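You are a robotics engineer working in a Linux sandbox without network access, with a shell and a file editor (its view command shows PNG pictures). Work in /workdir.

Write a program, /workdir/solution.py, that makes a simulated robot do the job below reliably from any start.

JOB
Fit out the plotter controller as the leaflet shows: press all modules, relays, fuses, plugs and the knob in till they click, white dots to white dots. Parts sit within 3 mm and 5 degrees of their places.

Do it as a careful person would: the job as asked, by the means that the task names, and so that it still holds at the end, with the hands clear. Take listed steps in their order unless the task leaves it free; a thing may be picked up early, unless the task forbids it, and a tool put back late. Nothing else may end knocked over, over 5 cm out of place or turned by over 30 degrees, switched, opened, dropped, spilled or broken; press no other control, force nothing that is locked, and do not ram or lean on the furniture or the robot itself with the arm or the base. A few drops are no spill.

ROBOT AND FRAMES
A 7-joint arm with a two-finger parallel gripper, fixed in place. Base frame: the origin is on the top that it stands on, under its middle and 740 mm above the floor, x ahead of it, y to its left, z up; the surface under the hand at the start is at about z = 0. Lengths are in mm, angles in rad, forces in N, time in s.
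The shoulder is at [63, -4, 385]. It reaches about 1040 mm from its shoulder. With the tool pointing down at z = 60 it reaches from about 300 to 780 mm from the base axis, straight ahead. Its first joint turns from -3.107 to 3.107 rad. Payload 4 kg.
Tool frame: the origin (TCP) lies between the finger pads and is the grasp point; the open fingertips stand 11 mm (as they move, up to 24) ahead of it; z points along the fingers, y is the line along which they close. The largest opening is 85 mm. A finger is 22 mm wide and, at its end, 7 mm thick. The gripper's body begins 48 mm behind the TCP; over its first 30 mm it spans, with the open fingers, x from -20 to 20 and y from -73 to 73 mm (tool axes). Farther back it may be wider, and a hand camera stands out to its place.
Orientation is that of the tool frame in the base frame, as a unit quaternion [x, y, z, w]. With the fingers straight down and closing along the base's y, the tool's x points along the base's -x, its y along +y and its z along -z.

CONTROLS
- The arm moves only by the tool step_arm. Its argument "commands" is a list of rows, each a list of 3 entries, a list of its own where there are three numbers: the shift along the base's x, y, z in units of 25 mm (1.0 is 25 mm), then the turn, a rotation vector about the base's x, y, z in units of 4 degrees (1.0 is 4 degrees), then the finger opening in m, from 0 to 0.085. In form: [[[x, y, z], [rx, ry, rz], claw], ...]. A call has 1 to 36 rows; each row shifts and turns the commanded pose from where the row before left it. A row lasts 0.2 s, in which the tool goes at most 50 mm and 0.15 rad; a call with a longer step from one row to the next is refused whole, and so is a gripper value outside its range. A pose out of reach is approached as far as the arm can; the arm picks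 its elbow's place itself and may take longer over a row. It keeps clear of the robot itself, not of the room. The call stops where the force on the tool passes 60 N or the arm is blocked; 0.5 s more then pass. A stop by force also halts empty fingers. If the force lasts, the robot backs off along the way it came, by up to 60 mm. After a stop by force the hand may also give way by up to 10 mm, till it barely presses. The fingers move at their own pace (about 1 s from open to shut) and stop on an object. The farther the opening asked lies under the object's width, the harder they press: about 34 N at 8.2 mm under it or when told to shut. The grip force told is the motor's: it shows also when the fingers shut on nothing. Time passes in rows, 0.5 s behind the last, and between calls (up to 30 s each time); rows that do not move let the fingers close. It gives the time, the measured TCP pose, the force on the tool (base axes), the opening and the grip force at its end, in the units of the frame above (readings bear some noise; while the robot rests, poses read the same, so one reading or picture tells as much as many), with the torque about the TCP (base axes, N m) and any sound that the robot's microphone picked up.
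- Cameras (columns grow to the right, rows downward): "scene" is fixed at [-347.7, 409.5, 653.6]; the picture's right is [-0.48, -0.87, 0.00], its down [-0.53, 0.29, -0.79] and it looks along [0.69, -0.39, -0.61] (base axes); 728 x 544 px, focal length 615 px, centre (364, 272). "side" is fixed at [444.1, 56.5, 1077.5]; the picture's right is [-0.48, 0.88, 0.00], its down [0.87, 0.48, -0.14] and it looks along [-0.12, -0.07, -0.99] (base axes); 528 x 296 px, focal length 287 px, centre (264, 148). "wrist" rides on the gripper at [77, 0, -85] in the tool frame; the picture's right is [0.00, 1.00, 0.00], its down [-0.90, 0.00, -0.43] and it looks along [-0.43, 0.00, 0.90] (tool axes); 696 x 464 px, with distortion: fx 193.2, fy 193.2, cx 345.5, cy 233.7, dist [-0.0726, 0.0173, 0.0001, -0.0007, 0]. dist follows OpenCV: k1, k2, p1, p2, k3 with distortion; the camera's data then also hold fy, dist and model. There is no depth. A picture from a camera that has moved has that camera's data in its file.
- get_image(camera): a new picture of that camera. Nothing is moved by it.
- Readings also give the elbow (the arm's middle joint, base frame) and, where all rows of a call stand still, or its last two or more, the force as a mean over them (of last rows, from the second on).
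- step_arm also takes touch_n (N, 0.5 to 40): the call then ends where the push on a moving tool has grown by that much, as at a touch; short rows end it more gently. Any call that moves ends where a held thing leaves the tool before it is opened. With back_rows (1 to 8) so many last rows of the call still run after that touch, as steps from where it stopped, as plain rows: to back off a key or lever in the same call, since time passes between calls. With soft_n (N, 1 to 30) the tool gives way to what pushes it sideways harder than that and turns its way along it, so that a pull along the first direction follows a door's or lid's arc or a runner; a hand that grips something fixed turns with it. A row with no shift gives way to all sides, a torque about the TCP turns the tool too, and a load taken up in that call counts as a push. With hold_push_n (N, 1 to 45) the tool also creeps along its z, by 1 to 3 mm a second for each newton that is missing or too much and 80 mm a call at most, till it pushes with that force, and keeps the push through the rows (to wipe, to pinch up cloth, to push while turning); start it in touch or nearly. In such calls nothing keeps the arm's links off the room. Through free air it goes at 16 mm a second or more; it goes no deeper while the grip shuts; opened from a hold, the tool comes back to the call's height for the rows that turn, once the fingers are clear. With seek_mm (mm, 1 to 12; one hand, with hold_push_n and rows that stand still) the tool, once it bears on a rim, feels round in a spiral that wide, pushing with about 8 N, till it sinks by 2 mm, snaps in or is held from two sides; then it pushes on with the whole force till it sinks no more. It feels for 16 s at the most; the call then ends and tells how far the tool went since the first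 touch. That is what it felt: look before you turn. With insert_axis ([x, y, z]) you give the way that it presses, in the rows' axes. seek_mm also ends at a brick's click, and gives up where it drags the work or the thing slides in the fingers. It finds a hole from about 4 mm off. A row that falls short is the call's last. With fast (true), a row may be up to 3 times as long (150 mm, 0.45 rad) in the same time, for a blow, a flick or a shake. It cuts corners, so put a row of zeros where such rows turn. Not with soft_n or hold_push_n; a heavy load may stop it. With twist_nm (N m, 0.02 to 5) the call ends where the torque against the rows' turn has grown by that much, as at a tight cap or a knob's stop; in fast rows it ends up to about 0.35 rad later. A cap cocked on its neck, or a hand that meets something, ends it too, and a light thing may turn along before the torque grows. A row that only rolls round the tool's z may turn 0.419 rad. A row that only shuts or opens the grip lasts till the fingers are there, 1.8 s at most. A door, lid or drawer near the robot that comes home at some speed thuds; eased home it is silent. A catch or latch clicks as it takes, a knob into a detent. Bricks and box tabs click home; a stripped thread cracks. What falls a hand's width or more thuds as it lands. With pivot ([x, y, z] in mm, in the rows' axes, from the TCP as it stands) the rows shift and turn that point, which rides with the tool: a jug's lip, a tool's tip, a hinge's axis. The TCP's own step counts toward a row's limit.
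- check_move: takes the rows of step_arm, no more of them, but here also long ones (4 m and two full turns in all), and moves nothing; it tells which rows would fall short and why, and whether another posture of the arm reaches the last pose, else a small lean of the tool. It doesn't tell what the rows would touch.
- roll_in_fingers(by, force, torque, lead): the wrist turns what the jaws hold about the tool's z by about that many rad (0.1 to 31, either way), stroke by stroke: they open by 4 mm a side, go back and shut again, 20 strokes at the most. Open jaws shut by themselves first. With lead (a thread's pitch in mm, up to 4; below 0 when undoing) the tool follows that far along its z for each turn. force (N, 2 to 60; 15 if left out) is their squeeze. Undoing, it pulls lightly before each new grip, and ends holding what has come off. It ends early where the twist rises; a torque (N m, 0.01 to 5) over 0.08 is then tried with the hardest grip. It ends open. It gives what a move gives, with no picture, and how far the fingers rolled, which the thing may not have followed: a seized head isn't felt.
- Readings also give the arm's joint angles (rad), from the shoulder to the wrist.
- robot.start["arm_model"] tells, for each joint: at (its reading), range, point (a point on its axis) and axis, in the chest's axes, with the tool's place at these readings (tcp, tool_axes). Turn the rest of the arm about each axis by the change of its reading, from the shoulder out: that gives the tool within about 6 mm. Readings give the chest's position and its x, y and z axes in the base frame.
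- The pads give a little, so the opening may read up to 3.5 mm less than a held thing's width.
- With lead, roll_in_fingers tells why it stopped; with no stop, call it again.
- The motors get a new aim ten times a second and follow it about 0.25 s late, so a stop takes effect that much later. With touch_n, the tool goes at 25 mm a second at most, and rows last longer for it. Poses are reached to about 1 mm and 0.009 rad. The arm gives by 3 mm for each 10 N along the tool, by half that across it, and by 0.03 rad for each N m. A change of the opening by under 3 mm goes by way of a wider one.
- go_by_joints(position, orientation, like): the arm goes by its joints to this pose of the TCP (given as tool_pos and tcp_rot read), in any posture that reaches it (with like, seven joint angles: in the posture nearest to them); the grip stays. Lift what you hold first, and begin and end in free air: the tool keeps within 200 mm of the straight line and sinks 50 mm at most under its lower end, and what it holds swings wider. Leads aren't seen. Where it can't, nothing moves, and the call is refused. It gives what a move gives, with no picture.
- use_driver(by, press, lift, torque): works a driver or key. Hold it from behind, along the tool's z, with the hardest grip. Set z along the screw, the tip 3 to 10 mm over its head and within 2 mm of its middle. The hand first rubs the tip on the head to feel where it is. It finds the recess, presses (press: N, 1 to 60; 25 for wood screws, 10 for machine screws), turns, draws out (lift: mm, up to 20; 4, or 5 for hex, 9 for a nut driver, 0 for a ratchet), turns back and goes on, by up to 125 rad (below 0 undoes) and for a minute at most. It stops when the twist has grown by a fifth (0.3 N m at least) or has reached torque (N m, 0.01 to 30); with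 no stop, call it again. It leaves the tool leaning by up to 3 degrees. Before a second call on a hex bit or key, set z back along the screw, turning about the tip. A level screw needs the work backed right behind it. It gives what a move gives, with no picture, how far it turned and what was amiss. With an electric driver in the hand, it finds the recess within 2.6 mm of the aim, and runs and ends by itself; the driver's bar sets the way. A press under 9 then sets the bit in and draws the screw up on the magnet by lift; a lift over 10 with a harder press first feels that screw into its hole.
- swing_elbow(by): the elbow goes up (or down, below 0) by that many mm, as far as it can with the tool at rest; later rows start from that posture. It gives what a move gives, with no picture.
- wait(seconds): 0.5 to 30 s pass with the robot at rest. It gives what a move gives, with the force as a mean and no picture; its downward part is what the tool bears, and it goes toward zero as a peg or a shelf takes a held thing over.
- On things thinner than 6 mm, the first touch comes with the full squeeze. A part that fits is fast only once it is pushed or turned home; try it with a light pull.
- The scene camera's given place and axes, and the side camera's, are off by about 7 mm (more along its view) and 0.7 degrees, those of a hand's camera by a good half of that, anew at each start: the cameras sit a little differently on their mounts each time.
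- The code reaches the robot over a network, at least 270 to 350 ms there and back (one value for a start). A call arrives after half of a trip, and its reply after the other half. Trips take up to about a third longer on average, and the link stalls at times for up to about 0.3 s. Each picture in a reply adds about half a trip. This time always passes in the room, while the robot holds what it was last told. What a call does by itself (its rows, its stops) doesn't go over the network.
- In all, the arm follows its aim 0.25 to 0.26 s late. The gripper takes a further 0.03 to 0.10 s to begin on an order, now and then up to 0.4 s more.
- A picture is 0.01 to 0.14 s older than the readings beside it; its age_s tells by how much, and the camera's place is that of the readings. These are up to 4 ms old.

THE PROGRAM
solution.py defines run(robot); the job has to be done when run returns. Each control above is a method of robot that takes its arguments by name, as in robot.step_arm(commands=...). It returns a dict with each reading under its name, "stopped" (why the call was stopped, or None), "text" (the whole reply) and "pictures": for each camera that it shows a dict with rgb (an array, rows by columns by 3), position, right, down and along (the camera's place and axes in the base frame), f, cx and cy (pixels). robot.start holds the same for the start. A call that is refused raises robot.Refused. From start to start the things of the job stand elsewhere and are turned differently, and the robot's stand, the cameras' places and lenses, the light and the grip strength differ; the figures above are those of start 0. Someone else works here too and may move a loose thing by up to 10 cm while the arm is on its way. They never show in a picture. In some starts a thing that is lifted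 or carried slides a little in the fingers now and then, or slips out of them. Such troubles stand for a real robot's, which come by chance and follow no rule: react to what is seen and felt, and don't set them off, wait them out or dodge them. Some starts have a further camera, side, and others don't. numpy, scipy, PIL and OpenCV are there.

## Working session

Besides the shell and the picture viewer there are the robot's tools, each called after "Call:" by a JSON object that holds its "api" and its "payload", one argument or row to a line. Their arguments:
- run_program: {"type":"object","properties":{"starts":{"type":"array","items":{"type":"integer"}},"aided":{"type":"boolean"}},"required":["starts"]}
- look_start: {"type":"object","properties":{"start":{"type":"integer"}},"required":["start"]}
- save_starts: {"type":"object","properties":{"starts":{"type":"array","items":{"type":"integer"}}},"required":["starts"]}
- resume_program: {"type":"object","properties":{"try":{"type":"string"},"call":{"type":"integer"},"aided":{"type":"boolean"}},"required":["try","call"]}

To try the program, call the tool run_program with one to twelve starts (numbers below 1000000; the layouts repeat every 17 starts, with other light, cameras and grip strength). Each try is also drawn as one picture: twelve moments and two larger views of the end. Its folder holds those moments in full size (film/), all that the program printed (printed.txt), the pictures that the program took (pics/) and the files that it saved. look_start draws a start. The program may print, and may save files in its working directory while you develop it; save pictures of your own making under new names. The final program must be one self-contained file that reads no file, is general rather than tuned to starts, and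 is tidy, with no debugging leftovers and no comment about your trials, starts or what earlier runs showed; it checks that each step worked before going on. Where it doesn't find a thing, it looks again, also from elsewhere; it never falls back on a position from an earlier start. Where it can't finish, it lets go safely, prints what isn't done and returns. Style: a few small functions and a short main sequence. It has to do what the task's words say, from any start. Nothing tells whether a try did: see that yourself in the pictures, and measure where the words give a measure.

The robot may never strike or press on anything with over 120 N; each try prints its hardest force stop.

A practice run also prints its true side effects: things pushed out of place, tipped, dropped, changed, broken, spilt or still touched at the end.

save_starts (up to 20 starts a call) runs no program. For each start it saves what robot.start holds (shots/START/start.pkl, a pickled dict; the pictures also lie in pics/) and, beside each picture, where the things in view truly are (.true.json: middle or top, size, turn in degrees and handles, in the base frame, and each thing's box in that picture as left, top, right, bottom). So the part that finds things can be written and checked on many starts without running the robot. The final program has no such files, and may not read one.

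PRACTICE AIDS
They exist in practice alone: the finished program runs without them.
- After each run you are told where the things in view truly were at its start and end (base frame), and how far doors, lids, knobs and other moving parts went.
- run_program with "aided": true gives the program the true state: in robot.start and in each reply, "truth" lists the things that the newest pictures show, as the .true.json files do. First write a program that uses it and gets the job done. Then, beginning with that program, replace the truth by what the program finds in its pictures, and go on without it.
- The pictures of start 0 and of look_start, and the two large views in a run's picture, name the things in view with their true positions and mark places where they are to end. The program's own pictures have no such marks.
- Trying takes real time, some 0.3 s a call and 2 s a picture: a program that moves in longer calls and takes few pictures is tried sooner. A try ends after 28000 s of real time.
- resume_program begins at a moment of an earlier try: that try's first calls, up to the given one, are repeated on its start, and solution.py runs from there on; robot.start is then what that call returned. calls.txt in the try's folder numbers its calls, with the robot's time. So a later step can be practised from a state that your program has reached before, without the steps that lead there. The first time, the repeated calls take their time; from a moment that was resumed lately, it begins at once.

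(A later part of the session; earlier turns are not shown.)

```bash
cd /workdir; cat src/f_parts.py src/g_bench.py
```

```text
# ---------------------------------------------------------------- finding the parts

CELL = 2
HUES = dict(green=0.3, orange=0.4, purple=0.12, yellow=0.45, red=0.35, blue=0.45)  # with the least chroma that counts


@dataclass(eq=False)
class Part:
    """A part as seen: how well it matches, and by how much it beats its other poses."""
    kind: Kind
    pose: np.ndarray
    match: float = 1.0
    lead: float = 9.0

    @property
    def sure(self):
        return self.match > 0.56 and self.lead > 3

    @property
    def middle(self):
        return apply(self.pose, [self.kind.model.middle])[0]


def dark_blobs(level):
    """How clearly each cell lies in a dark patch that is neither thin nor long."""
    bars = np.ones((4, 4)), np.ones((1, 29)), np.ones((29, 1)), np.eye(21), np.eye(21)[::-1]
    thin, *long = (cv2.morphologyEx(level, cv2.MORPH_CLOSE, np.uint8(bar)) for bar in bars)
    return np.clip((np.min(long, 0) - thin - 0.15) / 0.7, 0, 1)


def round_caps(level):
    """How clearly each cell lies in a bright disc like the knob's cap, which is all that shows of it from above."""
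    offsets = grid(row(11, CELL), row(11, CELL)).reshape(11, 11, 1, 2) @ (1, 1j)
    rim = np.abs(np.abs(offsets) - 7) < 1
    down, right = np.gradient(level, axis=(0, 1))
    slope = (down + 1j * right) / np.hypot(np.hypot(down, right), 0.02)
    roundness = ndimage.convolve(slope ** 3, rim / rim.sum() * np.exp(-3j * np.angle(offsets))).real
    return cv2.dilate(np.float32(np.clip((roundness - 0.55) / 0.2, 0, 1)), np.ones((8, 8)))


def colour_votes(rgb, seen):
    """For top views in cells: how clearly each cell shows each of the hues, and lastly a black part."""
    level, chroma = np.split(tones(rgb), [1], -1)
    along = chroma @ unit(tones([COLOURS[hue] for hue in HUES])[:, 1:]).T
    hues = np.clip((along - np.float32(list(HUES.values()))) / 0.25, 0, 1) * (along == along.max(-1, keepdims=True))
    level = np.where(seen, level[..., 0], level.max())
    black = np.maximum(dark_blobs(level), round_caps(level)) * (1 - hues.max(-1))
    return np.concatenate([hues, black[..., None]], -1)


def differs(rgb, earlier, points):
    """Whether the colours at the points are unlike all that an earlier view showed thereabouts."""
    low, high = (sample(bound(tones(earlier.rgb), np.ones((3, 3))), earlier.project(points)) for bound in (cv2.erode, cv2.dilate))
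    return np.abs(tones(rgb) - np.clip(tones(rgb), low, high)).sum(-1) > 0.25


def spots(views, frame, spans, before=()):
    """(strength, colour, point) where the views agree on a patch of colour; with earlier views, only on new ones."""
    axes = [np.arange(*span, step) for span, step in zip(spans, (CELL, CELL, 8))]
    points = np.float32(apply(frame, grid(*axes))).reshape(*map(len, axes), 3)
    votes, weights = 0, 0.03
    for view, earlier in itertools.zip_longest(views, before):
        rgb, seen = sample(view.rgb, view.project(points)), view.shows(points)
        weight = (seen * (250 / np.linalg.norm(points - view.camera[:3, 3], axis=-1)) ** 4)[..., None]
        new = differs(rgb, earlier, points)[..., None] if earlier else True
        votes, weights = votes + weight * colour_votes(rgb, seen) * new, weights + weight
    votes = ndimage.gaussian_filter(votes / weights, (3.3, 3.3, 0, 0))
    peaks = np.argwhere((votes == ndimage.maximum_filter(votes, (17, 17, 9, 1))) & (votes > 0.025))
    return sorted(((votes[x, y, z, hue], [*HUES, 'black'][hue], np.float64(points[x, y, z])) for x, y, z, hue in peaks),
                  key=lambda spot: -spot[0])


def strangeness(rgb, colours):
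    """For each pixel and each colour, how badly the pixel goes with a surface of that colour."""
    seen = rgb[..., None, :]
    return np.log1p((((seen - plausible(seen, np.float32(colours))) @ CONTRAST) ** 2).sum(-1) / 8 ** 2)


def edges(image, weak):
    """The direction of the edge at each pixel, as its doubled angle's cosine and sine, faded where it is weak."""
    down, right = np.gradient(blurred(image, 0.6), axis=(0, 1))
    doubled = np.stack([(down ** 2 - right ** 2).sum(2), 2 * (down * right).sum(2)])
    return doubled / (np.hypot(*doubled) + weak ** 2)


def resting(model, spin, spot):
    """The model, turned by spin, with its middle over the spot and its lowest point level with it."""
    return shift(spot - np.r_[apply(spin, [model.middle])[0, :2], model.lowest(spin)]) @ spin


def ways_to_lie(model, rests, places, step):
    return [resting(model, turn(Z, yaw) @ turn(X, roll) @ turn(Y, pitch), place)
            for place, (roll, pitch), yaw in itertools.product(places, rests, range(0, 360, step))]


def angle_between(kind, pose, other):
    return min(np.linalg.norm(step_between(pose, other @ turn(Z, spin))[3:]) for spin in kind.spins)


def guesses(kind, views, spot, floor):
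    """Rough poses near the spot, for each way to lie, going by the part's colours and edges."""
    model, offsets = kind.model, grid(range(-13, 14), range(-13, 14), (0, TRAY_TOP / 2, TRAY_TOP))
    patches, spectra = [Patch(view, spot, model.radius + 16, (model.radius + 16) / 24) for view in views], []
    for patch in patches:
        patch.hidden_from = np.inf
        rim = np.r_[patch.rgb[[0, -1], ::5], patch.rgb[::5, [0, -1]].swapaxes(0, 1)].reshape(-1, 3)
        votes = np.sort(strangeness(patch.rgb, rim))[..., 4:5] - strangeness(patch.rgb, [COLOURS[m] for m in model.materials])
        spectra.append(np.fft.rfft2(np.r_[np.moveaxis(votes, 2, 0).clip(-1, 2), 3 * edges(patch.rgb @ CONTRAST, 4)] * patch.free))
    found = []
    for pose in ways_to_lie(model, kind.rests, [np.r_[spot[:2], floor]], 15):
        scores = 0
        for patch, spectrum in zip(patches, spectra):
            masks = patch.cast(model, pose)[1][..., None] // 3 == np.arange(len(model.materials))
            own = np.fft.rfft2(np.r_[np.moveaxis(masks, 2, 0), edges(masks, 0.3)])
            sums = np.fft.fftshift(np.fft.irfft2((spectrum * own.conj()).sum(0), patch.shape))
            scores = scores + sample(np.float32(sums), offsets @ patch.axes[::-1].T / patch.spacing + 24)
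        found.append((scores.max(), shift(offsets[scores.argmax()]) @ pose))
    poses = []
    for _, pose in sorted(found, key=lambda entry: -entry[0]):
        wanted = len(poses) < 13 or pose[2, 2] > 0.9 and sum(other[2, 2] > 0.9 for other in poses) < 2
        if wanted and all(angle_between(kind, pose, other) > 50 for other in poses):
            poses.append(pose)
    return poses


def match_of(model, pose, patches):
    """How much of the detail about the model's place it explains: about 1 at best, 0 or less if it is not there."""
    explained, detail = 0, 1
    for patch in patches:
        seen, drawn, _ = patch.draw(model, pose, 0.7)
        near = (blurred(patch.cast(model, pose)[1] >= 0, 2 / patch.spacing) > 0.1) & patch.free
        bare = spread(seen, ~near & patch.free, 5 / patch.spacing)
        without, left = (np.log1p((((seen - image) @ CONTRAST) ** 2).sum(2) / 12 ** 2)[near].sum() for image in (bare, drawn))
        explained, detail = explained + without - left, detail + without + 0.1 * near.sum()
    return explained / detail


def outline_match(model, pose, patches):
    """The share of the model's outline along which the patches have an edge."""
    outlines = [edges(patch.cast(model, pose)[1][..., None] >= 0, 0.1) * patch.free for patch in patches]
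    shared = sum((outline * edges(patch.rgb @ CONTRAST, 3 * patch.spacing)).sum() for outline, patch in zip(outlines, patches))
    return shared / (1 + sum(np.hypot(*outline).sum() for outline in outlines))


def merit(model, pose, misfit, patches):
    return 30 * match_of(model, pose, patches) - misfit / len(patches) / model.radius


def settled(kind, pose, patches, floor):
    """The pose fitted finely, and its merit; it is flat on the floor or a tray unless leaning fits clearly better."""
    model, blurs = kind.model, (1, 1, 0.7, 0.7, 0.5, 0.5)
    up = max(((turn(X, roll) @ turn(Y, pitch))[2, :3] for roll, pitch in kind.rests), key=lambda way: way @ pose[2, :3])
    spin = make_pose(Rotation.align_vectors([Z], [pose[:3, :3] @ up])[0].as_matrix() @ pose[:3, :3], np.zeros(3))
    middle = apply(pose, [model.middle])[0]
    fits = [refine(model, resting(model, spin, np.r_[middle[:2], floor + rise]), patches, FLAT, blurs) for rise in (0, TRAY_TOP)]
    fits.append(refine(model, pose, patches, FREE, blurs * 2))
    merits = np.array([merit(model, *fit, patches) for fit in fits]) - (0, 0, 4)
    return fits[merits.argmax()][0], merits.max()


def recognise(kind, views, spot, floor=0.0):
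    """The part of this kind that best explains the views near the spot."""
    model, poses = kind.model, guesses(kind, views, spot, floor)
    patches = [Patch(view, spot, model.radius + 14, 0.9) for view in views]
    poses = [refine(model, pose, patches, FREE[[0, 1, 2, 5]], (1.5, 1.5, 1))[0] for pose in poses]
    for keep in (7, 4):
        fits = [refine(model, pose, patches, FREE, (1.5, 1.2, 1, 1, 0.8)) for pose in poses]
        poses = [pose for pose, _ in sorted(fits, key=lambda fit: -merit(model, *fit, patches))[:keep]]
    patches = [Patch(view, apply(poses[0], [model.middle])[0], model.radius + 6, 0.5) for view in views]
    fits = sorted((settled(kind, pose, patches, floor) for pose in poses), key=lambda fit: -fit[1])
    fits += [settled(kind, fits[0][0] @ turn(Z, spin), patches, floor) for spin in (0, 180)]
    (pose, best), *others = sorted(fits, key=lambda fit: -fit[1])
    rival = max((fit[1] for fit in others if angle_between(kind, pose, fit[0]) > 40), default=-np.inf)
    return Part(kind, pose, min(match_of(model, pose, patches), 1.5 * outline_match(model, pose, patches)), best - rival)


# ---------------------------------------------------------------- the bench and what is on it

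class Bench:
    """What is known about the workplace, and the ways to look at it. Its frame starts at the bin and at the leaflet."""

    def __init__(self, arm):
        self.arm, self.loose, self.fitted, self.trays = arm, [], [], []
        self.furniture, self.board, self.frame = [], None, None
        self.board_views, self.last_seen, self.unseen = [], None, None

    def things(self, without=None):
        """The models and poses of what lies on the table."""
        things = [(part.kind.model, part.pose) for part in self.loose + self.fitted if part is not without]
        return things + list(zip(TRAYS, self.trays)) + ([] if self.board is None else [(BOARD, self.board)])

    def obstacles(self, without=None, margin=1.0):
        boxes = STAND.boxes() + TABLE.boxes()
        for model, pose in self.furniture:
            boxes += model.hull(pose, 4 * min(margin, 1)) if model is LEAFLET else model.boxes(pose, min(margin, 1) * (4 - 3 * Z))
        for model, pose in self.things(without):
            boxes += model.boxes(pose, 0 if model is BOARD else margin * (1 - np.abs(pose[2, :3])))
        return boxes

    def look(self):
        view = self.arm.look()
        view.things += self.things()
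        view.mask(STAND, np.eye(4))
        return view

    def look_at(self, target, distance, slant, earlier=()):
        """A view of the target from about that far and that slant, and from another side than the earlier views."""
        arm, solid = self.arm, self.obstacles()
        obstacles = solid + self.unseen
        yaw, tilt, bearing, zenith, stretch = grid(range(0, 360, 20), (-35, -20, 0, 20), (-90, -40, 0, 40, 90, 180),
                                                   (10, 25, 40, 55), (1, 1.25, 1.6, 2.1, 3)).T
        toward = (turn(Z, yaw + bearing) @ turn(Y, -zenith))[:, :3, 2]
        axes = (turn(Z, yaw) @ turn(Y, tilt) @ POINTING_DOWN)[:, :3, :3]
        eyes = target + distance * stretch[:, None] * toward
        poses = make_pose(axes, eyes - axes @ arm.mount[:3, 3])
        right, down, along = np.einsum('ni,nij->jn', -toward, axes @ arm.mount[:3, :3])
        costs = 4 * np.log(stretch) + np.abs(zenith - slant) / 25 + np.abs(bearing) / 200
        for view in earlier:
            costs += 4 * np.exp(-(np.linalg.norm(toward - unit(view.camera[:3, 3] - target), axis=1) * 45 / slant) ** 2)
        rows = np.flatnonzero((np.abs(right) < 0.7 * along) & (down > -0.75 * along) & (down < 0.02 * along))
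        for some in np.array_split(rows[np.argsort(costs[rows])], 25):
            some = some[((obstacles + TRUNK).gaps(arm.hand(), poses[some], 15) >= 15) & solid.leave_sight(target, eyes[some])]
            strains, postures = arm.kinematics.postures(poses[some, None], obstacles, arm.joints)
            total = costs[some] + strains + 0.5 * np.abs(postures - arm.joints).max(1)
            for best in np.argsort(total)[:min(2, np.isfinite(total).sum())]:
                with contextlib.suppress(NoWay):
                    arm.travel(poses[some[best]], postures[best], obstacles)
                    return self.look()
        raise NoWay('no place to look from')

    def look_over(self, targets, distance, slant, vary=False):
        """Views of those targets that can be seen; with vary, each from another side."""
        views = []
        for target in targets:
            with contextlib.suppress(NoWay):
                views.append(self.look_at(target, distance, slant, views if vary else ()))
        if not views:
            raise NoWay('no place to look from')
        return views

    def place_furniture(self, views, workplace):
        leaflet = find_leaflet(views, workplace)
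        corner = find_bin(views, leaflet)
        self.frame = leaflet @ shift(apply(inverse(leaflet), [corner[:3, 3]])[0] * X)
        self.furniture = [(LEAFLET, leaflet @ LEAFLET_LEAN), (LEAFLET_STAND, leaflet), (BIN, corner),
                          (WALLS, make_pose(leaflet[:3, :3], corner[:3, 3]))]
        self.trays = [find_tray(views, near) for near in workplace @ TRAY_PLACES]

    def explore(self):
        """Finds the furniture, the trays and the board, and calibrates the hand's camera on the board's marks."""
        arm, self.unseen = self.arm, TABLE.boxes(shift(290 * Z))
        first = self.look()
        arm.glide(make_pose(arm.aim[:3, :3], SHOULDER + 380 * unit((arm.pose[:3, 3] - SHOULDER) * (1, 1, 0))), pace=30)
        scene = View(arm.robot.get_image(camera='scene')['pictures']['scene'])
        scene.mask(Model(STAND.solids[:3]), np.eye(4))
        workplace = find_workplace([scene, first, self.look()])
        self.furniture = [(WALLS, workplace @ shift((-450, -180, 0)))]
        views = self.look_over(apply(workplace, [-280 * X, 280 * X, 0 * X]), 450, 10)
        workplace = find_workplace([scene] + views)
        self.board = find_board(views, workplace)
        self.place_furniture(views, workplace)
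        self.unseen = TABLE.boxes(shift(30 * Z))
        self.board_views = self.look_over(apply(self.board, BOARD_SIGHTS), 140, 30, vary=True)
        board, mount, marks = fit_marks(self.board_views, self.board, arm.mount, calibrate=True)
        if len(marks) < 30:
            raise Setback('the board was not found')
        self.board, arm.mount, gains = board, mount, white_balance(views, self.furniture[0][1])
        for view in views + self.board_views:
            view.camera, view.rgb = view.tool @ mount, view.rgb * gains
        arm.gains = arm.gains * gains
        self.place_furniture(views, workplace)

    def check_board(self, view):
        """Makes sure of the board's pose, looking further if this view does not bear it out; tells whether it did."""
        board, _, marks = fit_marks([view], self.board, self.arm.mount)
        if len(marks) >= 5 and np.abs(apply(board, marks) - apply(self.board, marks)).max() < 1.2:
            return True
        views = self.look_over(apply(self.board, BOARD_SIGHTS[::2]), 170, 20, vary=True)
        board, _, marks = fit_marks(views, self.board, self.arm.mount)
        if len(marks) < 14:
            board, _, marks = fit_marks(views, find_board(views, self.board), self.arm.mount)
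        if len(marks) < 14:
            raise Setback('the board was not found')
        move, self.board = board @ inverse(self.board), board
        for part in self.fitted:
            part.pose = move @ part.pose
        for view in self.board_views:
            view.tool, view.camera = move @ view.tool, move @ view.camera
        return False

    def missing(self, colour):
        known = [part.kind for part in self.loose + self.fitted]
        return [kind for kind in LEAFLET_ORDER if kind.colour == colour and known.count(kind) < len(kind.places)]

    def next_part(self, kind):
        """A loose part of this kind: the one that was just put down, or else the one that has waited longest."""
        parts = [part for part in self.loose if part.kind is kind]
        if not parts:
            raise Setback(f'no {kind.name} was found')
        self.loose.sort(key=lambda part: part is not parts[-1])
        return parts[-1]

    def lose(self, part):
        """Forgets where the part lies, as it is about to be touched."""
        self.loose.remove(part)
        self.last_seen = part.middle

    def is_taken(self, spot, colour):
        """Whether a known part accounts for that colour at the spot."""
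        return any(part.kind.model.hull(part.pose).distances(spot)[0] < (9 if colour in (part.kind.colour, 'black') else -2)
                   for part in self.loose + self.fitted)

    def off_board(self, views):
        """The views without the fingers, the furniture, the board and what is fitted to it."""
        views, fixed = [copy.copy(view) for view in views], [(part.kind.model, part.pose) for part in self.fitted]
        for view in views:
            fingers = Model(hand_model(view.opening).solids[:4])
            for model, pose in self.furniture + fixed + [(BOARD, self.board), (fingers, view.tool)]:
                view.mask(model, pose)
        return views

    def inspect(self, spot, colour):
        """The part that best explains a spot of that colour, looked at closely and, while in doubt, from more sides."""
        beyond = BOARD_BASE.hull(self.board).distances(spot * (1, 1, 0) + 10 * Z)[0]
        floors = [0] * int(beyond > -8) + [PCB, PCB + 15] * int(beyond < 0)
        views = self.look_over([spot] * 3, 100, 35, vary=True)
        if beyond > 0:
            closer = spots(self.off_board(views), shift(spot * (1, 1, 0)), ((-60, 61), (-60, 61), (4, 21)))
            spot = min((point for _, hue, point in closer if hue == colour and np.linalg.norm(point - spot) < 28),
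                       key=lambda point: np.linalg.norm(point - spot), default=spot)
        kinds = [kind for kind in LEAFLET_ORDER if kind.colour == colour]
        part, floor = max(((recognise(kind, views, spot, floor), floor) for kind in kinds for floor in floors),
                          key=lambda pair: pair[0].match)
        with contextlib.suppress(NoWay):
            while len(views) < 5 and part.match > 0.3 and not part.sure:
                views.append(self.look_at(part.middle, 100, 45, views))
                part = recognise(part.kind, views, part.middle, floor)
        return part

    def note(self, part):
        """Adds the part to the loose ones, if it is one that is missing and there is room for it where it seems to be."""
        gap = self.obstacles(margin=0).gaps(part.kind.model.boxes(), part.pose[None], 1)[0]
        if part.kind in self.missing(part.kind.colour) and not self.is_taken(part.middle, None) and (
                part.match > 0.68 or part.match > part.kind.least_match and gap > -2.5):
            self.loose.insert(0, part)

    def follow_up(self, found, colours):
        """Inspects the spots until no part of these colours is missing; doubtful finds count last."""
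        for colour in colours:
            doubtful = []
            for spot in [spot for _, hue, spot in found if hue == colour and not self.is_taken(spot, colour)][:8]:
                if self.missing(colour) and not self.is_taken(spot, colour):
                    with contextlib.suppress(NoWay):
                        part = self.inspect(spot, colour)
                        (self.note if part.sure else doubtful.append)(part)
            for part in sorted(doubtful, key=lambda part: -part.match):
                self.note(part)

    def track_trays(self, views, near=None):
        """Brings the trays' poses up to date; given a point, only if a tray close to it has clearly moved."""
        for number, (model, before) in enumerate(zip(TRAYS, self.trays)):
            if near is None or np.linalg.norm(before[:3, 3] - near) < 200:
                tray = find_tray(views, before)
                nearest = sorted(views, key=lambda view: np.linalg.norm((view.camera - tray)[:3, 3]))[:4]
                tray, _ = refine(model, tray, [Patch(view, tray[:3, 3], 220, 2) for view in nearest], FLAT, (2,) * 6)
                if near is None or np.linalg.norm(step_between(before, tray)) > 4:
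                    self.trays[number] = tray

    def search_table(self, colours):
        views = self.look_over(apply(self.frame, SURVEY + np.random.uniform(-50, 50, 3) * (1, 1, 0)), 250, 15)
        self.track_trays(views)
        self.follow_up(spots(self.off_board(views), self.frame, ((0, 1070), (-570, 170), (4, 21))), colours)

    def search_near(self, colour, point):
        frame = shift(point * (1, 1, 0))
        views = self.look_over(apply(frame, [60 * X, 60 * Y, -40 * (X + Y)]), 220, 15)
        self.track_trays(views, frame[:3, 3])
        self.follow_up(spots(self.off_board(views), frame, ((-170, 171), (-170, 171), (4, 21))), [colour])

    def search_board(self, colour):
        """Looks for a part that fell onto the board, from the places where it was seen empty."""
        views, before = [], []
        self.check_board(self.look_at(self.board[:3, 3], 170, 20))
        for earlier in self.board_views:
            with contextlib.suppress(NoWay):
                self.arm.travel(earlier.tool, earlier.joints, self.obstacles() + self.unseen)
                views, before = views + [self.look()], before + [earlier]
        for view, part in itertools.product(views, self.fitted):
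            view.mask(part.kind.model, part.pose)
        if views:
            self.follow_up(spots(views, self.board, ((-140, 141), (-105, 106), (12, 45)), before), [colour])

    def search(self, kind):
        """Looks for a part that is not accounted for: where one was last seen, on the board, then everywhere."""
        self.arm.set_fingers(85)
        if self.last_seen is not None:
            self.search_near(kind.colour, self.last_seen)
        if kind in self.missing(kind.colour):
            self.search_board(kind.colour)
        if kind in self.missing(kind.colour):
            self.search_table([kind.colour])

    def seats(self, kind):
        """The poses in which a part of this kind may still be fitted."""
        poses = [self.board @ shift((*place, PCB + kind.seat)) for place in kind.places]
        return [pose @ turn(Z, spin) for pose in poses for spin in kind.spins
                if all(np.linalg.norm((part.pose - pose)[:3, 3]) > 8 for part in self.fitted)]
```

```bash
cd /workdir; cat src/h_grasp.py src/i_job.py
```

```text
# ---------------------------------------------------------------- choosing a grasp

SWEEP = 7.0
STEEPEST = 76


@dataclass
class Grasp:
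    """The tool's pose in the part's frame, and the part's width between the pads."""
    hold: np.ndarray
    width: float


@dataclass
class Nudge:
    """Poses of the shut hand with its tip on the part or behind it, and the shift that slides it along its floor."""
    starts: np.ndarray
    stroke: np.ndarray
    floor: float
    outcome: Part


def lean_of(rise):
    """By how much the tool leans from pointing straight down, for the upward part of its z."""
    return np.degrees(np.arccos(np.clip(-rise, -1, 1)))


@functools.cache
def holds(kind):
    """All ways to hold a part, by its first solid, further handles or its ends: tool poses, widths, pad areas, costs."""
    found, body = [], kind.model.solids[0]
    handles = [(spans, axis) for _, spans, round_about in (body, *kind.more_handles) for axis in range(1 + (round_about < 0))]
    handles += [(np.r_[body[1][:2], [(0, kind.model.high[2])]], 2)] * ((0, 0) in kind.rests)
    half_turn, pitch, side, depth = grid((0, 180), np.arange(-180, 180, 7.5), range(-12, 13, 2), np.arange(-14, 9, 0.7)).T
    for spans, axis in handles:
        middle, size, across = spans.mean(1), np.ptp(spans, axis=1), turn((Z, 0 * Y, X)[axis], 90)
        tips = shift(middle) @ across @ turn(Z, half_turn) @ turn(Y, 180 + pitch) @ shift(np.c_[side, 0 * side, depth])
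        face = apply(inverse(tips), middle + size * np.insert(grid(row(12, 1 / 12), row(12, 1 / 12)), axis, 0, 1))
        area = (np.clip(11.5 - np.abs(face[..., 0]), 0, 1) * np.clip(0.5 - face[..., 2], 0, 1)).mean(1) * size.prod() / size[axis]
        poses, good = tips @ shift(-tip_reach(size[axis]) * Z), area > 20
        proud = [solid for solid in kind.model.solids if np.abs(solid[1][axis] - middle[axis]).max() > size[axis] / 2 + 0.6]
        if proud:
            good[good] = Model(proud).boxes().gaps(Model(hand_model(size[axis]).solids[:2]).boxes(), poses[good], 1) >= 1
        costs = 12 / np.sqrt(area + 1) + np.abs(side) / 20 + (axis == 2)
        found.append([each[good] for each in (poses, np.full(len(area), size[axis]), area, costs)])
    return [np.concatenate(each) for each in zip(*found)]


def backed_off(poses, share=1.0):
    """The poses that the hand comes in from: above, or back along the fingers where the robot's plate overhangs."""
    covered = STAND.boxes().distances(poses[..., :3, 3] * (1, 1, 0) + 80 * Z).min(-1) < 35
    return shift(share * np.where(covered[..., None], -60 * poses[..., :3, 2], 45 * Z)) @ poses


def access(arm, poses, hand, obstacles):
    """For each pose, the cost of coming in to it (inf if it cannot be done) and the posture to start from."""
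    costs, postures = np.full(len(poses), np.inf), np.zeros((len(poses), 7))
    span, gaps = np.linalg.norm(wrist_of(poses), axis=1), np.full(len(poses), 4.0)
    rows = np.flatnonzero((lean_of(poses[:, 2, 2]) < STEEPEST) & (span > 250) & (span < UPPER_ARM + FOREARM))
    for share in (0, 0.27, 1):
        gaps[rows] = np.minimum(gaps[rows], obstacles.gaps(hand, backed_off(poses[rows], share), 4))
        rows = rows[gaps[rows] > 0.8]
    paths = np.stack([backed_off(poses[rows]), poses[rows]], 1)
    strains, postures[rows] = arm.kinematics.postures(paths, obstacles, arm.joints)
    costs[rows] = 0.4 * strains + 0.5 / gaps[rows] + lean_of(poses[rows, 2, 2]) / 50
    return costs, postures


def choose_grasp(arm, part, goals, obstacles, firm=False):
    """The best Grasp, if there is one, to carry the part to one of the goals; a firm one will do for pressing it in."""
    poses, widths, areas, costs = holds(part.kind)
    ends = part.pose @ turn(Z, part.kind.spins), np.reshape(goals, (-1, 4, 4))
    first, last = (lean_of(choices[:, 2, :3] @ poses[:, :3, 2].T).min(0, initial=180) for choices in ends)
    usable = (first < STEEPEST) & ((last < 32) & (areas > 35) if firm else last < STEEPEST)
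    bounds = np.where(usable, costs + (first + last) / 50 + 0.6, np.inf)
    best, least = None, np.inf
    for some, width in itertools.product(np.array_split(np.argsort(bounds), 60 * np.arange(1, 30) ** 2), np.unique(widths)):
        rows = some[(widths[some] == width) & (bounds[some] < least)]
        totals = costs[rows]
        for choices in ends:
            if len(rows):
                extra, _ = access(arm, (choices @ poses[rows, None]).reshape(-1, 4, 4), hand_model(width, SWEEP).boxes(), obstacles)
                totals = totals + extra.reshape(len(rows), -1).min(1)
                rows, totals = rows[totals < least], totals[totals < least]
        if len(rows):
            best, least = Grasp(poses[rows[totals.argmin()]], width), totals.min()
    return best


def openness(points, obstacles):
    """How easily the hand gets at things that lie at these points, which are all on one level."""
    near, tall = (obstacles.above(level).distances(points).min(1) for level in (points[0, 2] + 1, 50))
    strain = np.abs(np.hypot(*(points - SHOULDER)[:, :2].T) - 480)
    return np.minimum(near, 60) + np.minimum(tall, 200) / 5 - strain / 6 - 2 * np.maximum(strain - 260, 0)


def free_spots(bench, obstacles):
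    """Two open places on the table or a tray, where the hand can lean any way."""
    areas = [apply(bench.frame, grid(range(60, 1000, 15), range(-460, 0, 15), [0]))]
    areas += [apply(tray, grid(range(-85, 86, 15), range(-90, 91, 15), [TRAY_TOP])) for tray in bench.trays]
    points = np.concatenate(areas)
    scores = np.concatenate([openness(area, obstacles) for area in areas]) - np.linalg.norm(points - bench.arm.pose[:3, 3], axis=1) / 40
    best = points[scores.argmax()]
    return [best, points[(scores - 100 * (np.linalg.norm(points - best, axis=1) < 150)).argmax()]]


def lay_bys(bench, kind, obstacles):
    """Lists of poses to put a part down in for a new grasp, from the most useful to the least."""
    model, places = kind.model, free_spots(bench, obstacles)
    sides = [rest for rest in kind.rests if 80 < abs(sum(rest)) < 100]
    if (0, 0) in kind.rests:
        yield ways_to_lie(model, [(0, 0)], places, 30)
        lean, lying = 52.5, np.array(ways_to_lie(model, sides, places, 30))
    else:
        # A fuse cannot stand. Lying on top of a fitted driver, it can be taken from the side with the whole of the pads.
        tops = [apply(part.pose, [(0, 2.5, 21.8)])[0] for part in bench.fitted if part.kind is DRIVER] or places
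        lean, lying = 67.5, np.array(ways_to_lie(model, sides, tops, 15)) @ shift(-2.7 * Z)
    tools = (shift(apply(lying, [model.spans[0].mean(1)])[:, 0] + 5 * Z) @ turn(Z, heading(lying[:, :3, 2]))
             @ turn(Y, lean) @ POINTING_DOWN @ shift(-22 * Z))
    yield lying[np.isfinite(access(bench.arm, tools, hand_model(np.ptp(model.spans[0, 0]), SWEEP).boxes(), obstacles)[0])]
    yield ways_to_lie(model, sides, places, 30)
    yield ways_to_lie(model, [(180, 0)], places, 30)


def ways_out(part, foot, obstacles):
    """Shifts by which the part can slide along its floor, those that lead furthest into the open first."""
    longest = 39 if foot[2] == TRAY_TOP else 150  # A tray comes along if the part catches on one of its nests.
    shifts = np.arange(0, longest + 1, 3)[:, None, None] * turn(Z, np.arange(0, 360, 5))[:, :3, 0]
    good = obstacles.distances(foot - Z + shifts + 6 * unit(shifts)).min(2) < 0
    for level in (foot[2] + 1, foot[2] + 12):
        gaps = obstacles.above(level).gaps(part.kind.model.boxes(part.pose), shift(shifts.reshape(-1, 3)), 1.5)
        good &= gaps.reshape(good.shape) > gaps[0] - 0.3
    shifts = shifts[2:][np.logical_and.accumulate(good[2:])]
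    if len(shifts):
        shifts = shifts[np.argsort(-openness(foot + shifts, obstacles) + np.random.uniform(0, 3, len(shifts)))]
    return shifts[np.sort(np.unique(shifts // 20, return_index=True, axis=0)[1])]


def nudges(arm, part, obstacles):
    """The Nudges that the arm can make. Mostly, a flat part is first tried from above and a tall one from behind."""
    model, hand, pads = part.kind.model, hand_model(0).boxes(), Model(hand_model(0).solids[:2]).hull()
    solids, lifts = model.boxes(part.pose), shift(np.arange(1.5, 48, 2)[:, None] * Z)
    low, high = heights(solids.poses, solids.halves)
    foot = np.r_[part.middle[:2], min((0, TRAY_TOP, PCB), key=lambda level: abs(low.min() - level))]
    yaw, pitch, roll = grid(range(0, 360, 10), range(-60, 61, 10), range(-60, 61, 10)).T
    spins = turn(Z, yaw) @ turn(Y, pitch) @ turn(X, roll) @ POINTING_DOWN
    tools = shift(foot) @ spins @ shift(np.sign(spins[:, 2, :3].round(3)) * (11, 7, tip_reach(0)))
    costs, _ = access(arm, shift((high.max() - foot[2]) * Z) @ tools, hand, obstacles)
    tools = tools[np.argsort(costs)[:min(80, np.isfinite(costs).sum())]]
    backs = np.roll([model.radius / 4, model.radius + 10], (high.max() - foot[2] > 11) + (np.random.random() < 0.2))
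    for back in (*backs, -model.radius / 3):
        for way in ways_out(part, foot, obstacles):
            starts = lifts[:, None] @ shift(-back * unit(way)) @ tools
            clear = solids.gaps(pads, starts.reshape(-1, 4, 4), 1).reshape(starts.shape[:2]) > 0
            starts, stroke = starts[clear.argmax(0), np.arange(len(tools))], way + back / 4 * unit(way)
            for moved in shift(np.linspace(0, stroke, 2 + int(np.linalg.norm(stroke) / 20))):
                starts = starts[np.isfinite(access(arm, moved @ starts, hand, obstacles)[0])]
            if len(starts):
                yield Nudge(starts, stroke, foot[2], Part(part.kind, shift(way) @ part.pose))


def choose_nudge(arm, part, obstacles):
    """A Nudge after which the part can be grasped, or else the one that leads furthest into the open."""
    others = []
    for nudge in nudges(arm, part, obstacles):
        if choose_grasp(arm, nudge.outcome, [nudge.outcome.pose], obstacles):
            return nudge
        others.append(nudge)
    if not others:
        raise NoWay(f'no way to get at the {part.kind.name}')
    ends = np.array([(*nudge.outcome.middle[:2], nudge.floor) for nudge in others])
    return others[np.argmax(openness(ends, obstacles) + np.linspace(10, 0, len(others)))]


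# ---------------------------------------------------------------- handling the parts

class Fitter:
    """Picks parts up, puts them down, slides them and presses them in."""

    def __init__(self, bench):
        self.bench, self.arm = bench, bench.arm
        self.grasp, self.taken_from = None, None
        self.start_afresh()

    def start_afresh(self):
        self.setbacks, self.margins = 0, itertools.cycle((1, 0.3, 0.1))

    def hover(self, tools, hand, obstacles):
        """Takes the hand above the handiest of these poses, and returns its index."""
        costs, postures = access(self.arm, tools, hand.boxes(), obstacles)
        for best in np.argsort(costs)[:min(4, np.isfinite(costs).sum())]:
            with contextlib.suppress(NoWay):
                self.arm.travel(backed_off(tools[best]), postures[best], self.bench.obstacles() + self.bench.unseen)
                return best
        raise NoWay('the place is out of reach')

    def hover_part(self, poses, without=None):
        """The same for poses of the part in its grasp; returns the chosen one."""
        tools = np.reshape(poses, (-1, 4, 4)) @ self.grasp.hold
        return poses[self.hover(tools, hand_model(self.grasp.width, SWEEP), self.bench.obstacles(without))]

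    def confirm(self, part, pose, view):
        """Checks in a close view, unless it is hidden, that the part still lies there, and returns its pose put right."""
        if not self.bench.obstacles().above(50).leave_sight(part.middle, view.camera[None, :3, 3])[0]:
            return pose
        model, view.things = part.kind.model, [thing for thing in view.things if thing[1] is not part.pose]
        patches = [Patch(view, part.middle, model.radius + 8, 0.5)]
        found, _ = refine(model, pose, patches, FLAT[:2], (1.5, 1, 1, 0.7, 0.7, 0.5))
        before, after = (match_of(model, each, patches) for each in (pose, found))
        correction = (found - pose)[:3, 3] * np.clip(4 * (after - before), 0.3, 1)
        if after + outline_match(model, found, patches) < 0.7 - 0.15 * self.setbacks or np.linalg.norm(correction) > 3:
            self.bench.lose(part)
            raise Setback(f'the {part.kind.name} is no longer where it was')
        return shift(correction) @ pose

    def pick_up(self, part, grasp):
        arm, model, self.grasp = self.arm, part.kind.model, grasp
        arm.set_fingers(grasp.width + SWEEP + 0.5)
        pose = self.hover_part(part.pose @ turn(Z, part.kind.spins), part)
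        arm.glide(backed_off(pose @ grasp.hold, 0.55), touch_n=6)
        pose = self.taken_from = self.confirm(part, pose, self.bench.look())
        self.bench.lose(part)
        arm.settle(pose @ grasp.hold, touch_n=6)
        if np.linalg.norm(step_between(arm.pose, pose @ grasp.hold)[:3]) > 2:
            raise Setback('the fingers met something')
        arm.set_fingers(0)
        miss = apply(inverse(arm.pose) @ pose, [model.middle]) - apply(inverse(grasp.hold), [model.middle])
        if arm.opening < 2.5:
            raise Setback(f'the fingers missed the {part.kind.name}')
        square = part.sure and -3.5 < arm.opening - grasp.width < 2.2
        arm.held = Part(part.kind, shift(miss[0] * (1, 0, 1)) @ inverse(grasp.hold), float(square))
        arm.glide(shift(6 * Z) @ arm.aim, rest=3)
        if arm.force[2] < -2:
            arm.glide(shift(-6 * Z) @ arm.aim)
            arm.held = None
            raise Setback('the fingers caught something else')
        arm.glide(backed_off(shift(-6 * Z) @ arm.aim))

    def let_go(self):
        """Opens the fingers if they are shut, and lifts them if they are low."""
        arm = self.arm
        arm.held = None
        if arm.asked == 0 and arm.opening > 1:
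            arm.set_fingers(arm.opening + SWEEP - 0.5)
        if arm.pose[2, 3] < 130:
            arm.glide(above := backed_off(arm.aim))
            if arm.stopped:
                arm.glide(above)

    def put_down(self, goals):
        arm, part = self.arm, self.arm.held
        pose = self.hover_part(goals)
        arm.settle(shift(8 * Z) @ pose @ inverse(part.pose), touch_n=6)
        arm.glide(shift(-14 * Z) @ arm.aim, pace=0.8, touch_n=2.5)
        miss = step_between(pose, arm.pose @ part.pose)[:3]
        self.bench.last_seen = pose[:3, 3]
        if part.sure and abs(miss[2]) < 2.5:
            self.bench.loose.append(Part(part.kind, shift(miss * (1, 1, 0)) @ pose))
        self.let_go()

    def slide(self, part):
        """Slides the part toward open space with a fingertip."""
        arm, bench, hand = self.arm, self.bench, hand_model(0)
        self.confirm(part, part.pose, bench.look_at(part.middle, 100, 30))
        obstacles = bench.obstacles(part, next(self.margins))
        nudge = choose_nudge(arm, part, obstacles)
        arm.set_fingers(0)
        start = nudge.starts[self.hover(nudge.starts, hand, obstacles)]
        bench.lose(part)
        arm.settle(shift(6 * Z) @ start, pace=3, touch_n=4)
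        arm.glide(shift(-13 * Z) @ arm.aim, pace=0.8, touch_n=2)
        on_top = hand.lowest(start) > nudge.floor + 2.5
        if on_top and hand.lowest(arm.pose) < nudge.floor + 1.2:
            raise Setback(f'the fingertip missed the {part.kind.name}')
        arm.glide(shift((-1 if on_top else 2) * Z) @ arm.aim)
        arm.glide(shift(nudge.stroke) @ arm.aim, pace=2.5, touch_n=8)
        bench.last_seen = (part.middle + nudge.outcome.middle) / 2
        self.let_go()

    def push_home(self, part, seat):
        """Pushes the held part down into its seat, and feels for the socket if it does not click."""
        arm, stroke, clicks = self.arm, part.kind.socket.high[2] - part.kind.seat + 3, self.arm.clicks
        arm.settle(shift(stroke * Z) @ seat @ inverse(part.pose), touch_n=8)
        arm.glide(shift(-(stroke + 9) * Z) @ arm.aim, pace=1.0, touch_n=20)
        if arm.clicks == clicks:
            arm.glide(shift(4 * Z) @ arm.aim)
            arm.send([np.zeros(6)] * 20, hold_push_n=22, seek_mm=4, insert_axis=[0, 0, -1])
            arm.aim = arm.pose
        if arm.clicks == clicks and arm.stopped:
            arm.glide(shift(-9 * Z) @ arm.aim, pace=1.0, touch_n=14)

    def press_in(self):
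        arm, bench, part = self.arm, self.bench, self.arm.held
        if not part.sure:
            raise Setback(f'the {part.kind.name} sits askew in the fingers')
        seat = self.hover_part(bench.seats(part.kind))
        if not bench.check_board(bench.look()):
            seat = self.hover_part(bench.seats(part.kind))
        clicks = arm.clicks
        with contextlib.suppress(Setback):
            self.push_home(part, seat)
        if arm.clicks == clicks:
            raise Setback(f'the {part.kind.name} ' + ('did not click' if arm.held else 'slipped out over its socket'))
        bench.fitted.append(Part(part.kind, seat))
        self.start_afresh()
        self.let_go()

    def put_aside(self):
        """Puts the held part down wherever that can be done; it will be looked at anew."""
        arm, bench = self.arm, self.bench
        arm.held.match = 0
        arm.glide(backed_off(arm.aim))
        for goals in [*lay_bys(bench, arm.held.kind, bench.obstacles()), [self.taken_from]]:
            with contextlib.suppress(NoWay):
                return self.put_down(goals)
        arm.glide(shift(-arm.pose[2, 3] * Z) @ arm.aim, touch_n=3)
        self.let_go()

    def recover(self):
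        """After a setback: gets the hand empty and clear."""
        for _ in range(4):
            self.bench.last_seen = self.arm.pose[:3, 3]
            with contextlib.suppress(Setback):
                return self.put_aside() if self.arm.held else self.let_go()

    def advance(self, part):
        """Fits the part or, if no grasp allows that, moves it to where it is easier to take."""
        bench, obstacles = self.bench, self.bench.obstacles(part, 1 + self.setbacks % 3)
        if part.sure and (grasp := choose_grasp(self.arm, part, bench.seats(part.kind), obstacles, firm=True)):
            self.pick_up(part, grasp)
            return self.press_in()
        for poses in lay_bys(bench, part.kind, obstacles):
            goals = [pose for pose in poses if np.linalg.norm(step_between(part.pose, pose)) > 40]
            if grasp := choose_grasp(self.arm, part, goals, obstacles):
                self.pick_up(part, grasp)
                return self.put_down(goals)
        self.slide(part)

    def fit_all(self, kind):
        """Fills the sockets of this kind, as far as it can."""
        bench = self.bench
        self.start_afresh()
        for _ in range(10 + 6 * len(kind.places)):
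            if not bench.seats(kind) or self.setbacks > 6:
                return
            try:
                if kind in bench.missing(kind.colour):
                    bench.search(kind)
                self.advance(bench.next_part(kind))
            except Setback as setback:
                print(setback)
                self.setbacks += 1
                self.recover()


def survey(bench):
    """Finds the workplace and the parts; tells whether it could."""
    for _ in range(3):
        try:
            bench.explore()
            bench.search_table([*HUES, 'black'])
            return True
        except Setback as setback:
            print(setback)
    return False


def run(robot):
    bench = Bench(Arm(robot))
    if survey(bench):
        fitter = Fitter(bench)
        for kind in LEAFLET_ORDER:
            fitter.fit_all(kind)
    bench.arm.glide(shift(60 * Z) @ bench.arm.aim)
    for kind in LEAFLET_ORDER:
        if lacking := len(kind.places) - sum(part.kind is kind for part in bench.fitted):
            print(f'Not fitted: {lacking} x {kind.name}')
```

```bash
cd /workdir; cat dev/hooks.py | head -120; echo ------; grep -n -B12 -A12 "met something on its way" runs/022_start1023/log.txt | cut -c1-220
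```

```text
import pickle as _pk, time as _time, traceback as _tb
np.set_printoptions(precision=2, suppress=True, linewidth=200)
_T0=_time.time()
def log(*a):
    with open('log.txt','a') as f: f.write(' '.join(map(str,a))+'\n')
class Spy:
    """wraps the robot: logs calls, saves pictures"""
    def __init__(s,robot):
        s.r=robot;s.start=robot.start;s.Refused=robot.Refused;s.n=0;s.k=0;s.last=robot.start;s.tag='';s.truth=robot.start.get('truth',[])
        globals()['SPY']=s
    def __getattr__(s,name):
        def call(**kw):
            s.k+=1
            try: r=getattr(s.r,name)(**kw)
            except s.Refused as e:
                log(f'    #{s.k}',name,'REFUSED',e,{k:np.round(v,2) for k,v in kw.items() if k!='commands'});raise
            s.truth=r.get('truth',s.truth)
            if name=='get_image':
                d=dict(r);d['state']={k:v for k,v in s.last.items() if k not in('pictures','truth','arm_model')};d['tag']=s.tag;d['call']=s.k
                d['pictures']={c:{k:v for k,v in p.items() if k!='rgb'} for c,p in r['pictures'].items()}
                _pk.dump(d,open(f'shot{s.n:03d}.pkl','wb'));log(f'    #{s.k} shot {s.n}',s.tag);s.n+=1
            elif 'tool_pos' in r:
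                s.last=r
                extra=[l for l in r['text'].split('\n') if l.split(':')[0] not in('time','tool_pos','tcp_rot','ft_force','mean force','torque','grip_width','finger_force','joint angles','elbow','chest position','chest axes',"joints allow a turn about the tool's z of")]
                o={k:v for k,v in kw.items() if k not in('commands','position','orientation','like')}
                dq=f"dq {np.abs(np.array(r['joint angles'])-kw['like']).max():.2f} q {np.array(r['joint angles'])}" if 'like' in kw else f"d {np.sum([c[0] for c in kw['commands']],0)*25} g{kw['commands'][-1][2]*1000:.1f}" if 'commands' in kw else ''
                log(f'    #{s.k}',name[:4],f"t{r['time']:.0f}/{_time.time()-_T0:.0f}",dq,o or '','->',r['tool_pos'],'F',r.get('mean force',r['ft_force']),'w',r['grip_width'],r['finger_force'],*extra)
            return r
        return call
def xyy(P): return np.r_[P[:2,3],heading(P[:3,0])]
------
606-    #458 go_b t1198/1655 dq 0.02 q [-1.15  0.9   0.12  2.13 -0.21  0.81  0.16]  -> [138.7, -155.2, 94.7] F [0.2, -0.5, 0.7] w 85.0 0.0
607-    #459 go_b t1200/1657 dq 0.02 q [-0.87  0.93  0.01  2.29  0.18  0.53 -0.01]  -> [124.8, -123.4, 70.0] F [0.5, 0.4, 0.2] w 85.0 0.2
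608-    #460 shot 96 inspect red [ 131. -196.    4.]
609-  rec 3 red fuse [ 134.9 -198.9   11.4] yaw 162.7 up [0. 1. 0.] m 0.78 lead 11.8 2.1 
610-  rec 3 processor [ 127.4 -192.    -3.1] yaw 153.5 up [-0.76 -0.14 -0.63] m 0.14 lead 0.0 7.5 
611-== red fuse [ 134.9 -198.9   11.4] yaw 162.7 up [0. 1. 0.] m 0.78 lead 11.8
612-  grasp True 2 None 0.1
613-  grasp False 6 ('18.8', array([-0.  , -0.97,  0.26]), array([ 0.  ,  1.55, 18.45])) 0.1
614->> pick red fuse
615-    #461 step t1213/1693 d [0. 0. 0.] g26.3  -> [124.6, -124.3, 69.8] F [-0.84, -1.25, -0.15] w 27.1 0.7
616-    #462 go_b t1215/1695 dq 0.51 q [-0.87  0.93  0.01  2.29  0.18  0.53 -0.01]  -> [124.2, -125.1, 70.0] F [-0.1, -2.5, 0.1] w 26.8 0.8 stops so far: 1 stopped: the arm was blocked (hand on the robot's body); the com
617-    #463 go_b t1216/1696 dq 0.00 q [-0.87  0.93  0.01  2.29  0.18  0.53 -0.01]  -> [124.3, -125.0, 69.7] F [0.6, 0.1, 0.1] w 26.8 0.1 stops so far: 1
618:!! the arm met something on its way
619-    #464 step t1218/1697 d [ 26.34 -22.09  49.18] g26.3  -> [151.8, -145.4, 119.3] F [0.1, 0.6, -0.8] w 26.4 0.0 stops so far: 1
620-== red fuse [ 134.9 -198.9   11.4] yaw 162.7 up [0. 1. 0.] m 0.78 lead 11.8
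621-  grasp True 2 None 0.1
622-  grasp False 6 ('18.8', array([-0.  , -0.97,  0.26]), array([ 0.  ,  1.55, 18.45])) 0.1
623->> pick red fuse
624-    #465 step t1220/1699 d [0. 0. 0.] g26.3  -> [151.7, -145.3, 119.3] F [-0.1, -0.01, 0.0] w 26.4 0.0 stops so far: 1
625-    #466 go_b t1223/1701 dq 0.01 q [-1.08  0.7   0.23  2.26 -0.32  0.71  0.3 ]  -> [143.8, -170.7, 125.4] F [0.0, -0.4, -0.1] w 26.4 0.0 stops so far: 1
626-    #467 go_b t1226/1703 dq 0.03 q [-1.17  0.76  0.29  2.43 -0.97  0.39  0.51]  -> [135.7, -195.8, 81.4] F [-0.1, 0.3, 0.2] w 26.4 0.1 stops so far: 1
627-    #468 step t1227/1705 d [  0.    -0.   -20.25] g26.3 {'touch_n': 6} -> [135.6, -195.7, 61.3] F [-0.6, 0.4, 0.6] w 26.4 0.0 stops so far: 1
628-    #469 shot 97 pick red fuse
629-  confirm [-0.01 -0.01]
630-    #470 step t1231/1708 d [  0.11  -0.5  -25.12] g26.3 {'touch_n': 6} -> [135.9, -197.0, 36.4] F [-0.43, -0.01, -0.16] w 26.4 0.1 stops so far: 1
```

```bash
cd /workdir; grep -nE "^\+\+|^!!|slide|nudge" runs/022_start1001/log.txt | cut -c1-200 | head -70
```

```text
381:++ fitted motor plug
444:++ fitted motor plug
474:++ fitted motor plug
503:++ fitted motor plug
534:++ fitted power plug
562:++ fitted driver
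597:++ fitted driver
628:++ fitted driver
657:++ fitted driver
710:++ fitted yellow fuse
736:!! the fingertip missed the red fuse
847:++ fitted red fuse
882:++ fitted processor
1106:++ fitted display
1142:++ fitted relay
1170:++ fitted relay
1206:++ fitted knob
```

```bash
cd /workdir; grep -h "stopped:" runs/02[12]_*/log.txt | sed 's/.*stopped: //' | sed 's/[0-9.]\+/N/g' | cut -c1-110 | sort | uniq -c | sort -rn | head -20; echo; grep -l "blocked" runs/0*/log.txt; echo; sed -n 882,1106p runs/022_start1001/log.txt | grep -vE "^\s+#" | cut -c1-170 | head -70
```

```text
      6 the held thing left the tool; the commanded pose is now the measured one
      1 the arm was blocked (hand on the robot's body); the commanded pose is now the measured one

runs/016_start4/log.txt
runs/018_start4/log.txt
runs/022_start1023/log.txt

++ fitted processor
>> near [678.18 112.25  18.15]
  trays [0. 0. 0.] [0. 0. 0.] 1.8
>> inspect black [616.  74.  12.]
  rec 3 display [618.3  69.7   5.7] yaw 132.2 up [ 0.19 -0.16 -0.97] m 0.42 lead 4.8 5.9 
  rec 3 knob [611.1  77.8   9.1] yaw 43.8 up [0. 1. 0.] m 0.51 lead 3.3 3.1 
  rec 4 knob [619.8  69.8   8. ] yaw 7.5 up [0. 0. 1.] m 0.36 lead 0.6 3.8 
  rec 5 knob [618.1  68.4   8.1] yaw 44.7 up [-0.  0.  1.] m 0.30 lead 2.3 4.9 
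>> inspect black [650. 110.  20.]
  rec 3 display [646.7 103.8  -0.3] yaw 46.2 up [0.27 0.07 0.96] m 0.44 lead 4.5 5.7 
  rec 3 knob [652.4 108.5   7.3] yaw 4.0 up [-0.33 -0.09  0.94] m 0.36 lead 3.0 3.1 
  rec 4 display [653.7 103.8   3.4] yaw 132.4 up [0.34 0.17 0.93] m 0.19 lead 2.9 7.8 
>> inspect black [686. 146.  20.]
  rec 3 display [724.1 128.5   3.9] yaw -29.1 up [-0.18 -0.41  0.89] m 0.20 lead 0.4 5.1 
  rec 3 knob [702.6 123.3   9.1] yaw 132.0 up [0. 1. 0.] m 0.24 lead 1.1 2.6 
>> inspect black [688. 180.  20.]
  rec 3 display [702.  183.2   7.5] yaw -23.0 up [-0.42 -0.77  0.48] m -0.00 lead 0.3 5.2 
  rec 3 knob [698.2 169.4  -3.2] yaw 125.2 up [-0.08  0.97  0.21] m 0.19 lead 1.6 2.5 
>> inspect black [668. 204.  12.]
  rec 3 display [661.3 225.2  10.2] yaw -55.9 up [ 0.2  -0.93  0.31] m -0.03 lead 0.2 5.2 
  rec 3 knob [677.3 210.9   8.1] yaw -113.3 up [ 0. -0.  1.] m -0.04 lead 11.9 2.5 
>> inspect black [746. 122.   4.]
  rec 3 display [743.8 150.6  13.9] yaw 135.8 up [-0.1  -0.14 -0.98] m 0.22 lead 0.2 5.0 
  rec 3 knob [737.7 129.7  -0.4] yaw 25.6 up [-0.03 -0.39 -0.92] m -0.03 lead 1.9 2.4 
>> inspect black [518. -48.   4.]
  rec 3 display [509.7 -72.6   8. ] yaw -136.7 up [-0.  0. -1.] m 0.29 lead 1.3 5.1 
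  rec 3 knob [505.8 -31.2   8.1] yaw 4.8 up [ 0. -0. -1.] m 0.14 lead 11.0 2.5 
>> boardsearch
  marks 22 [-0.12  0.18 -0.01]
>> inspect black [454.  -5.  44.]
  rec 3 display [459.5  10.5  13.6] yaw 136.3 up [-0.35 -0.4  -0.85] m 0.18 lead 0.4 5.5 
  rec 3 display [461.1   4.9  43. ] yaw 136.0 up [0.02 0.99 0.1 ] m 0.23 lead 1.3 6.0 
  rec 3 knob [433.  -19.5  28.1] yaw -8.9 up [ 0.  0. -1.] m 0.23 lead 8.5 2.9 
  rec 3 knob [439.  -12.2  44.1] yaw -44.2 up [-0.  1.  0.] m 0.09 lead 1.4 3.0 
>> inspect black [442.  56.  36.]
  rec 3 display [426.9  42.1   1. ] yaw 133.9 up [-0.02 -0.03  1.  ] m 0.36 lead 3.8 5.6 
  rec 3 knob [430.2  46.2   2.8] yaw 130.5 up [ 0.1   0.99 -0.05] m 0.25 lead 0.0 2.8 
  rec 4 display [440.9  27.8   8. ] yaw 133.3 up [-0.  0. -1.] m 0.26 lead 0.8 7.7 
>> inspect black [ 296. -195.   36.]
  rec 3 display [ 291.9 -189.     8. ] yaw -57.9 up [-0.  0. -1.] m 0.19 lead 1.5 5.8 
  rec 3 knob [ 328.3 -177.7   -4.6] yaw 160.8 up [ 0.76  0.64 -0.11] m 0.34 lead 5.7 2.8 
  rec 4 knob [ 330.6 -183.7   -1.2] yaw 149.9 up [ 0.14  0.98 -0.12] m 0.08 lead 4.8 3.7 
>> survey
  trays [-1.14  0.43 -0.32] [-0.18 -0.32 -0.11] 7.6
>> inspect black [446.  83.  20.]
  rec 3 display [445.7  86.1  17. ] yaw -28.7 up [ 0. -0.  1.] m 0.86 lead 21.1 5.7 
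  rec 3 knob [449.9  88.4  17.1] yaw 8.4 up [ 0.  0. -1.] m 0.20 lead 2.4 3.2 
== display [445.7  86.1  17. ] yaw -28.7 up [ 0. -0.  1.] m 0.86 lead 21.1
  grasp True 1 ('27.4', array([-0.,  0., -1.]), array([-0.  ,  0.  ,  8.15])) 0.7
>> pick display
  confirm [ 0.18 -0.11]
  held [-0.12  0.   24.04]
>> press display
  marks 16 [-0.15 -0.29  0.02]
++ fitted display
```

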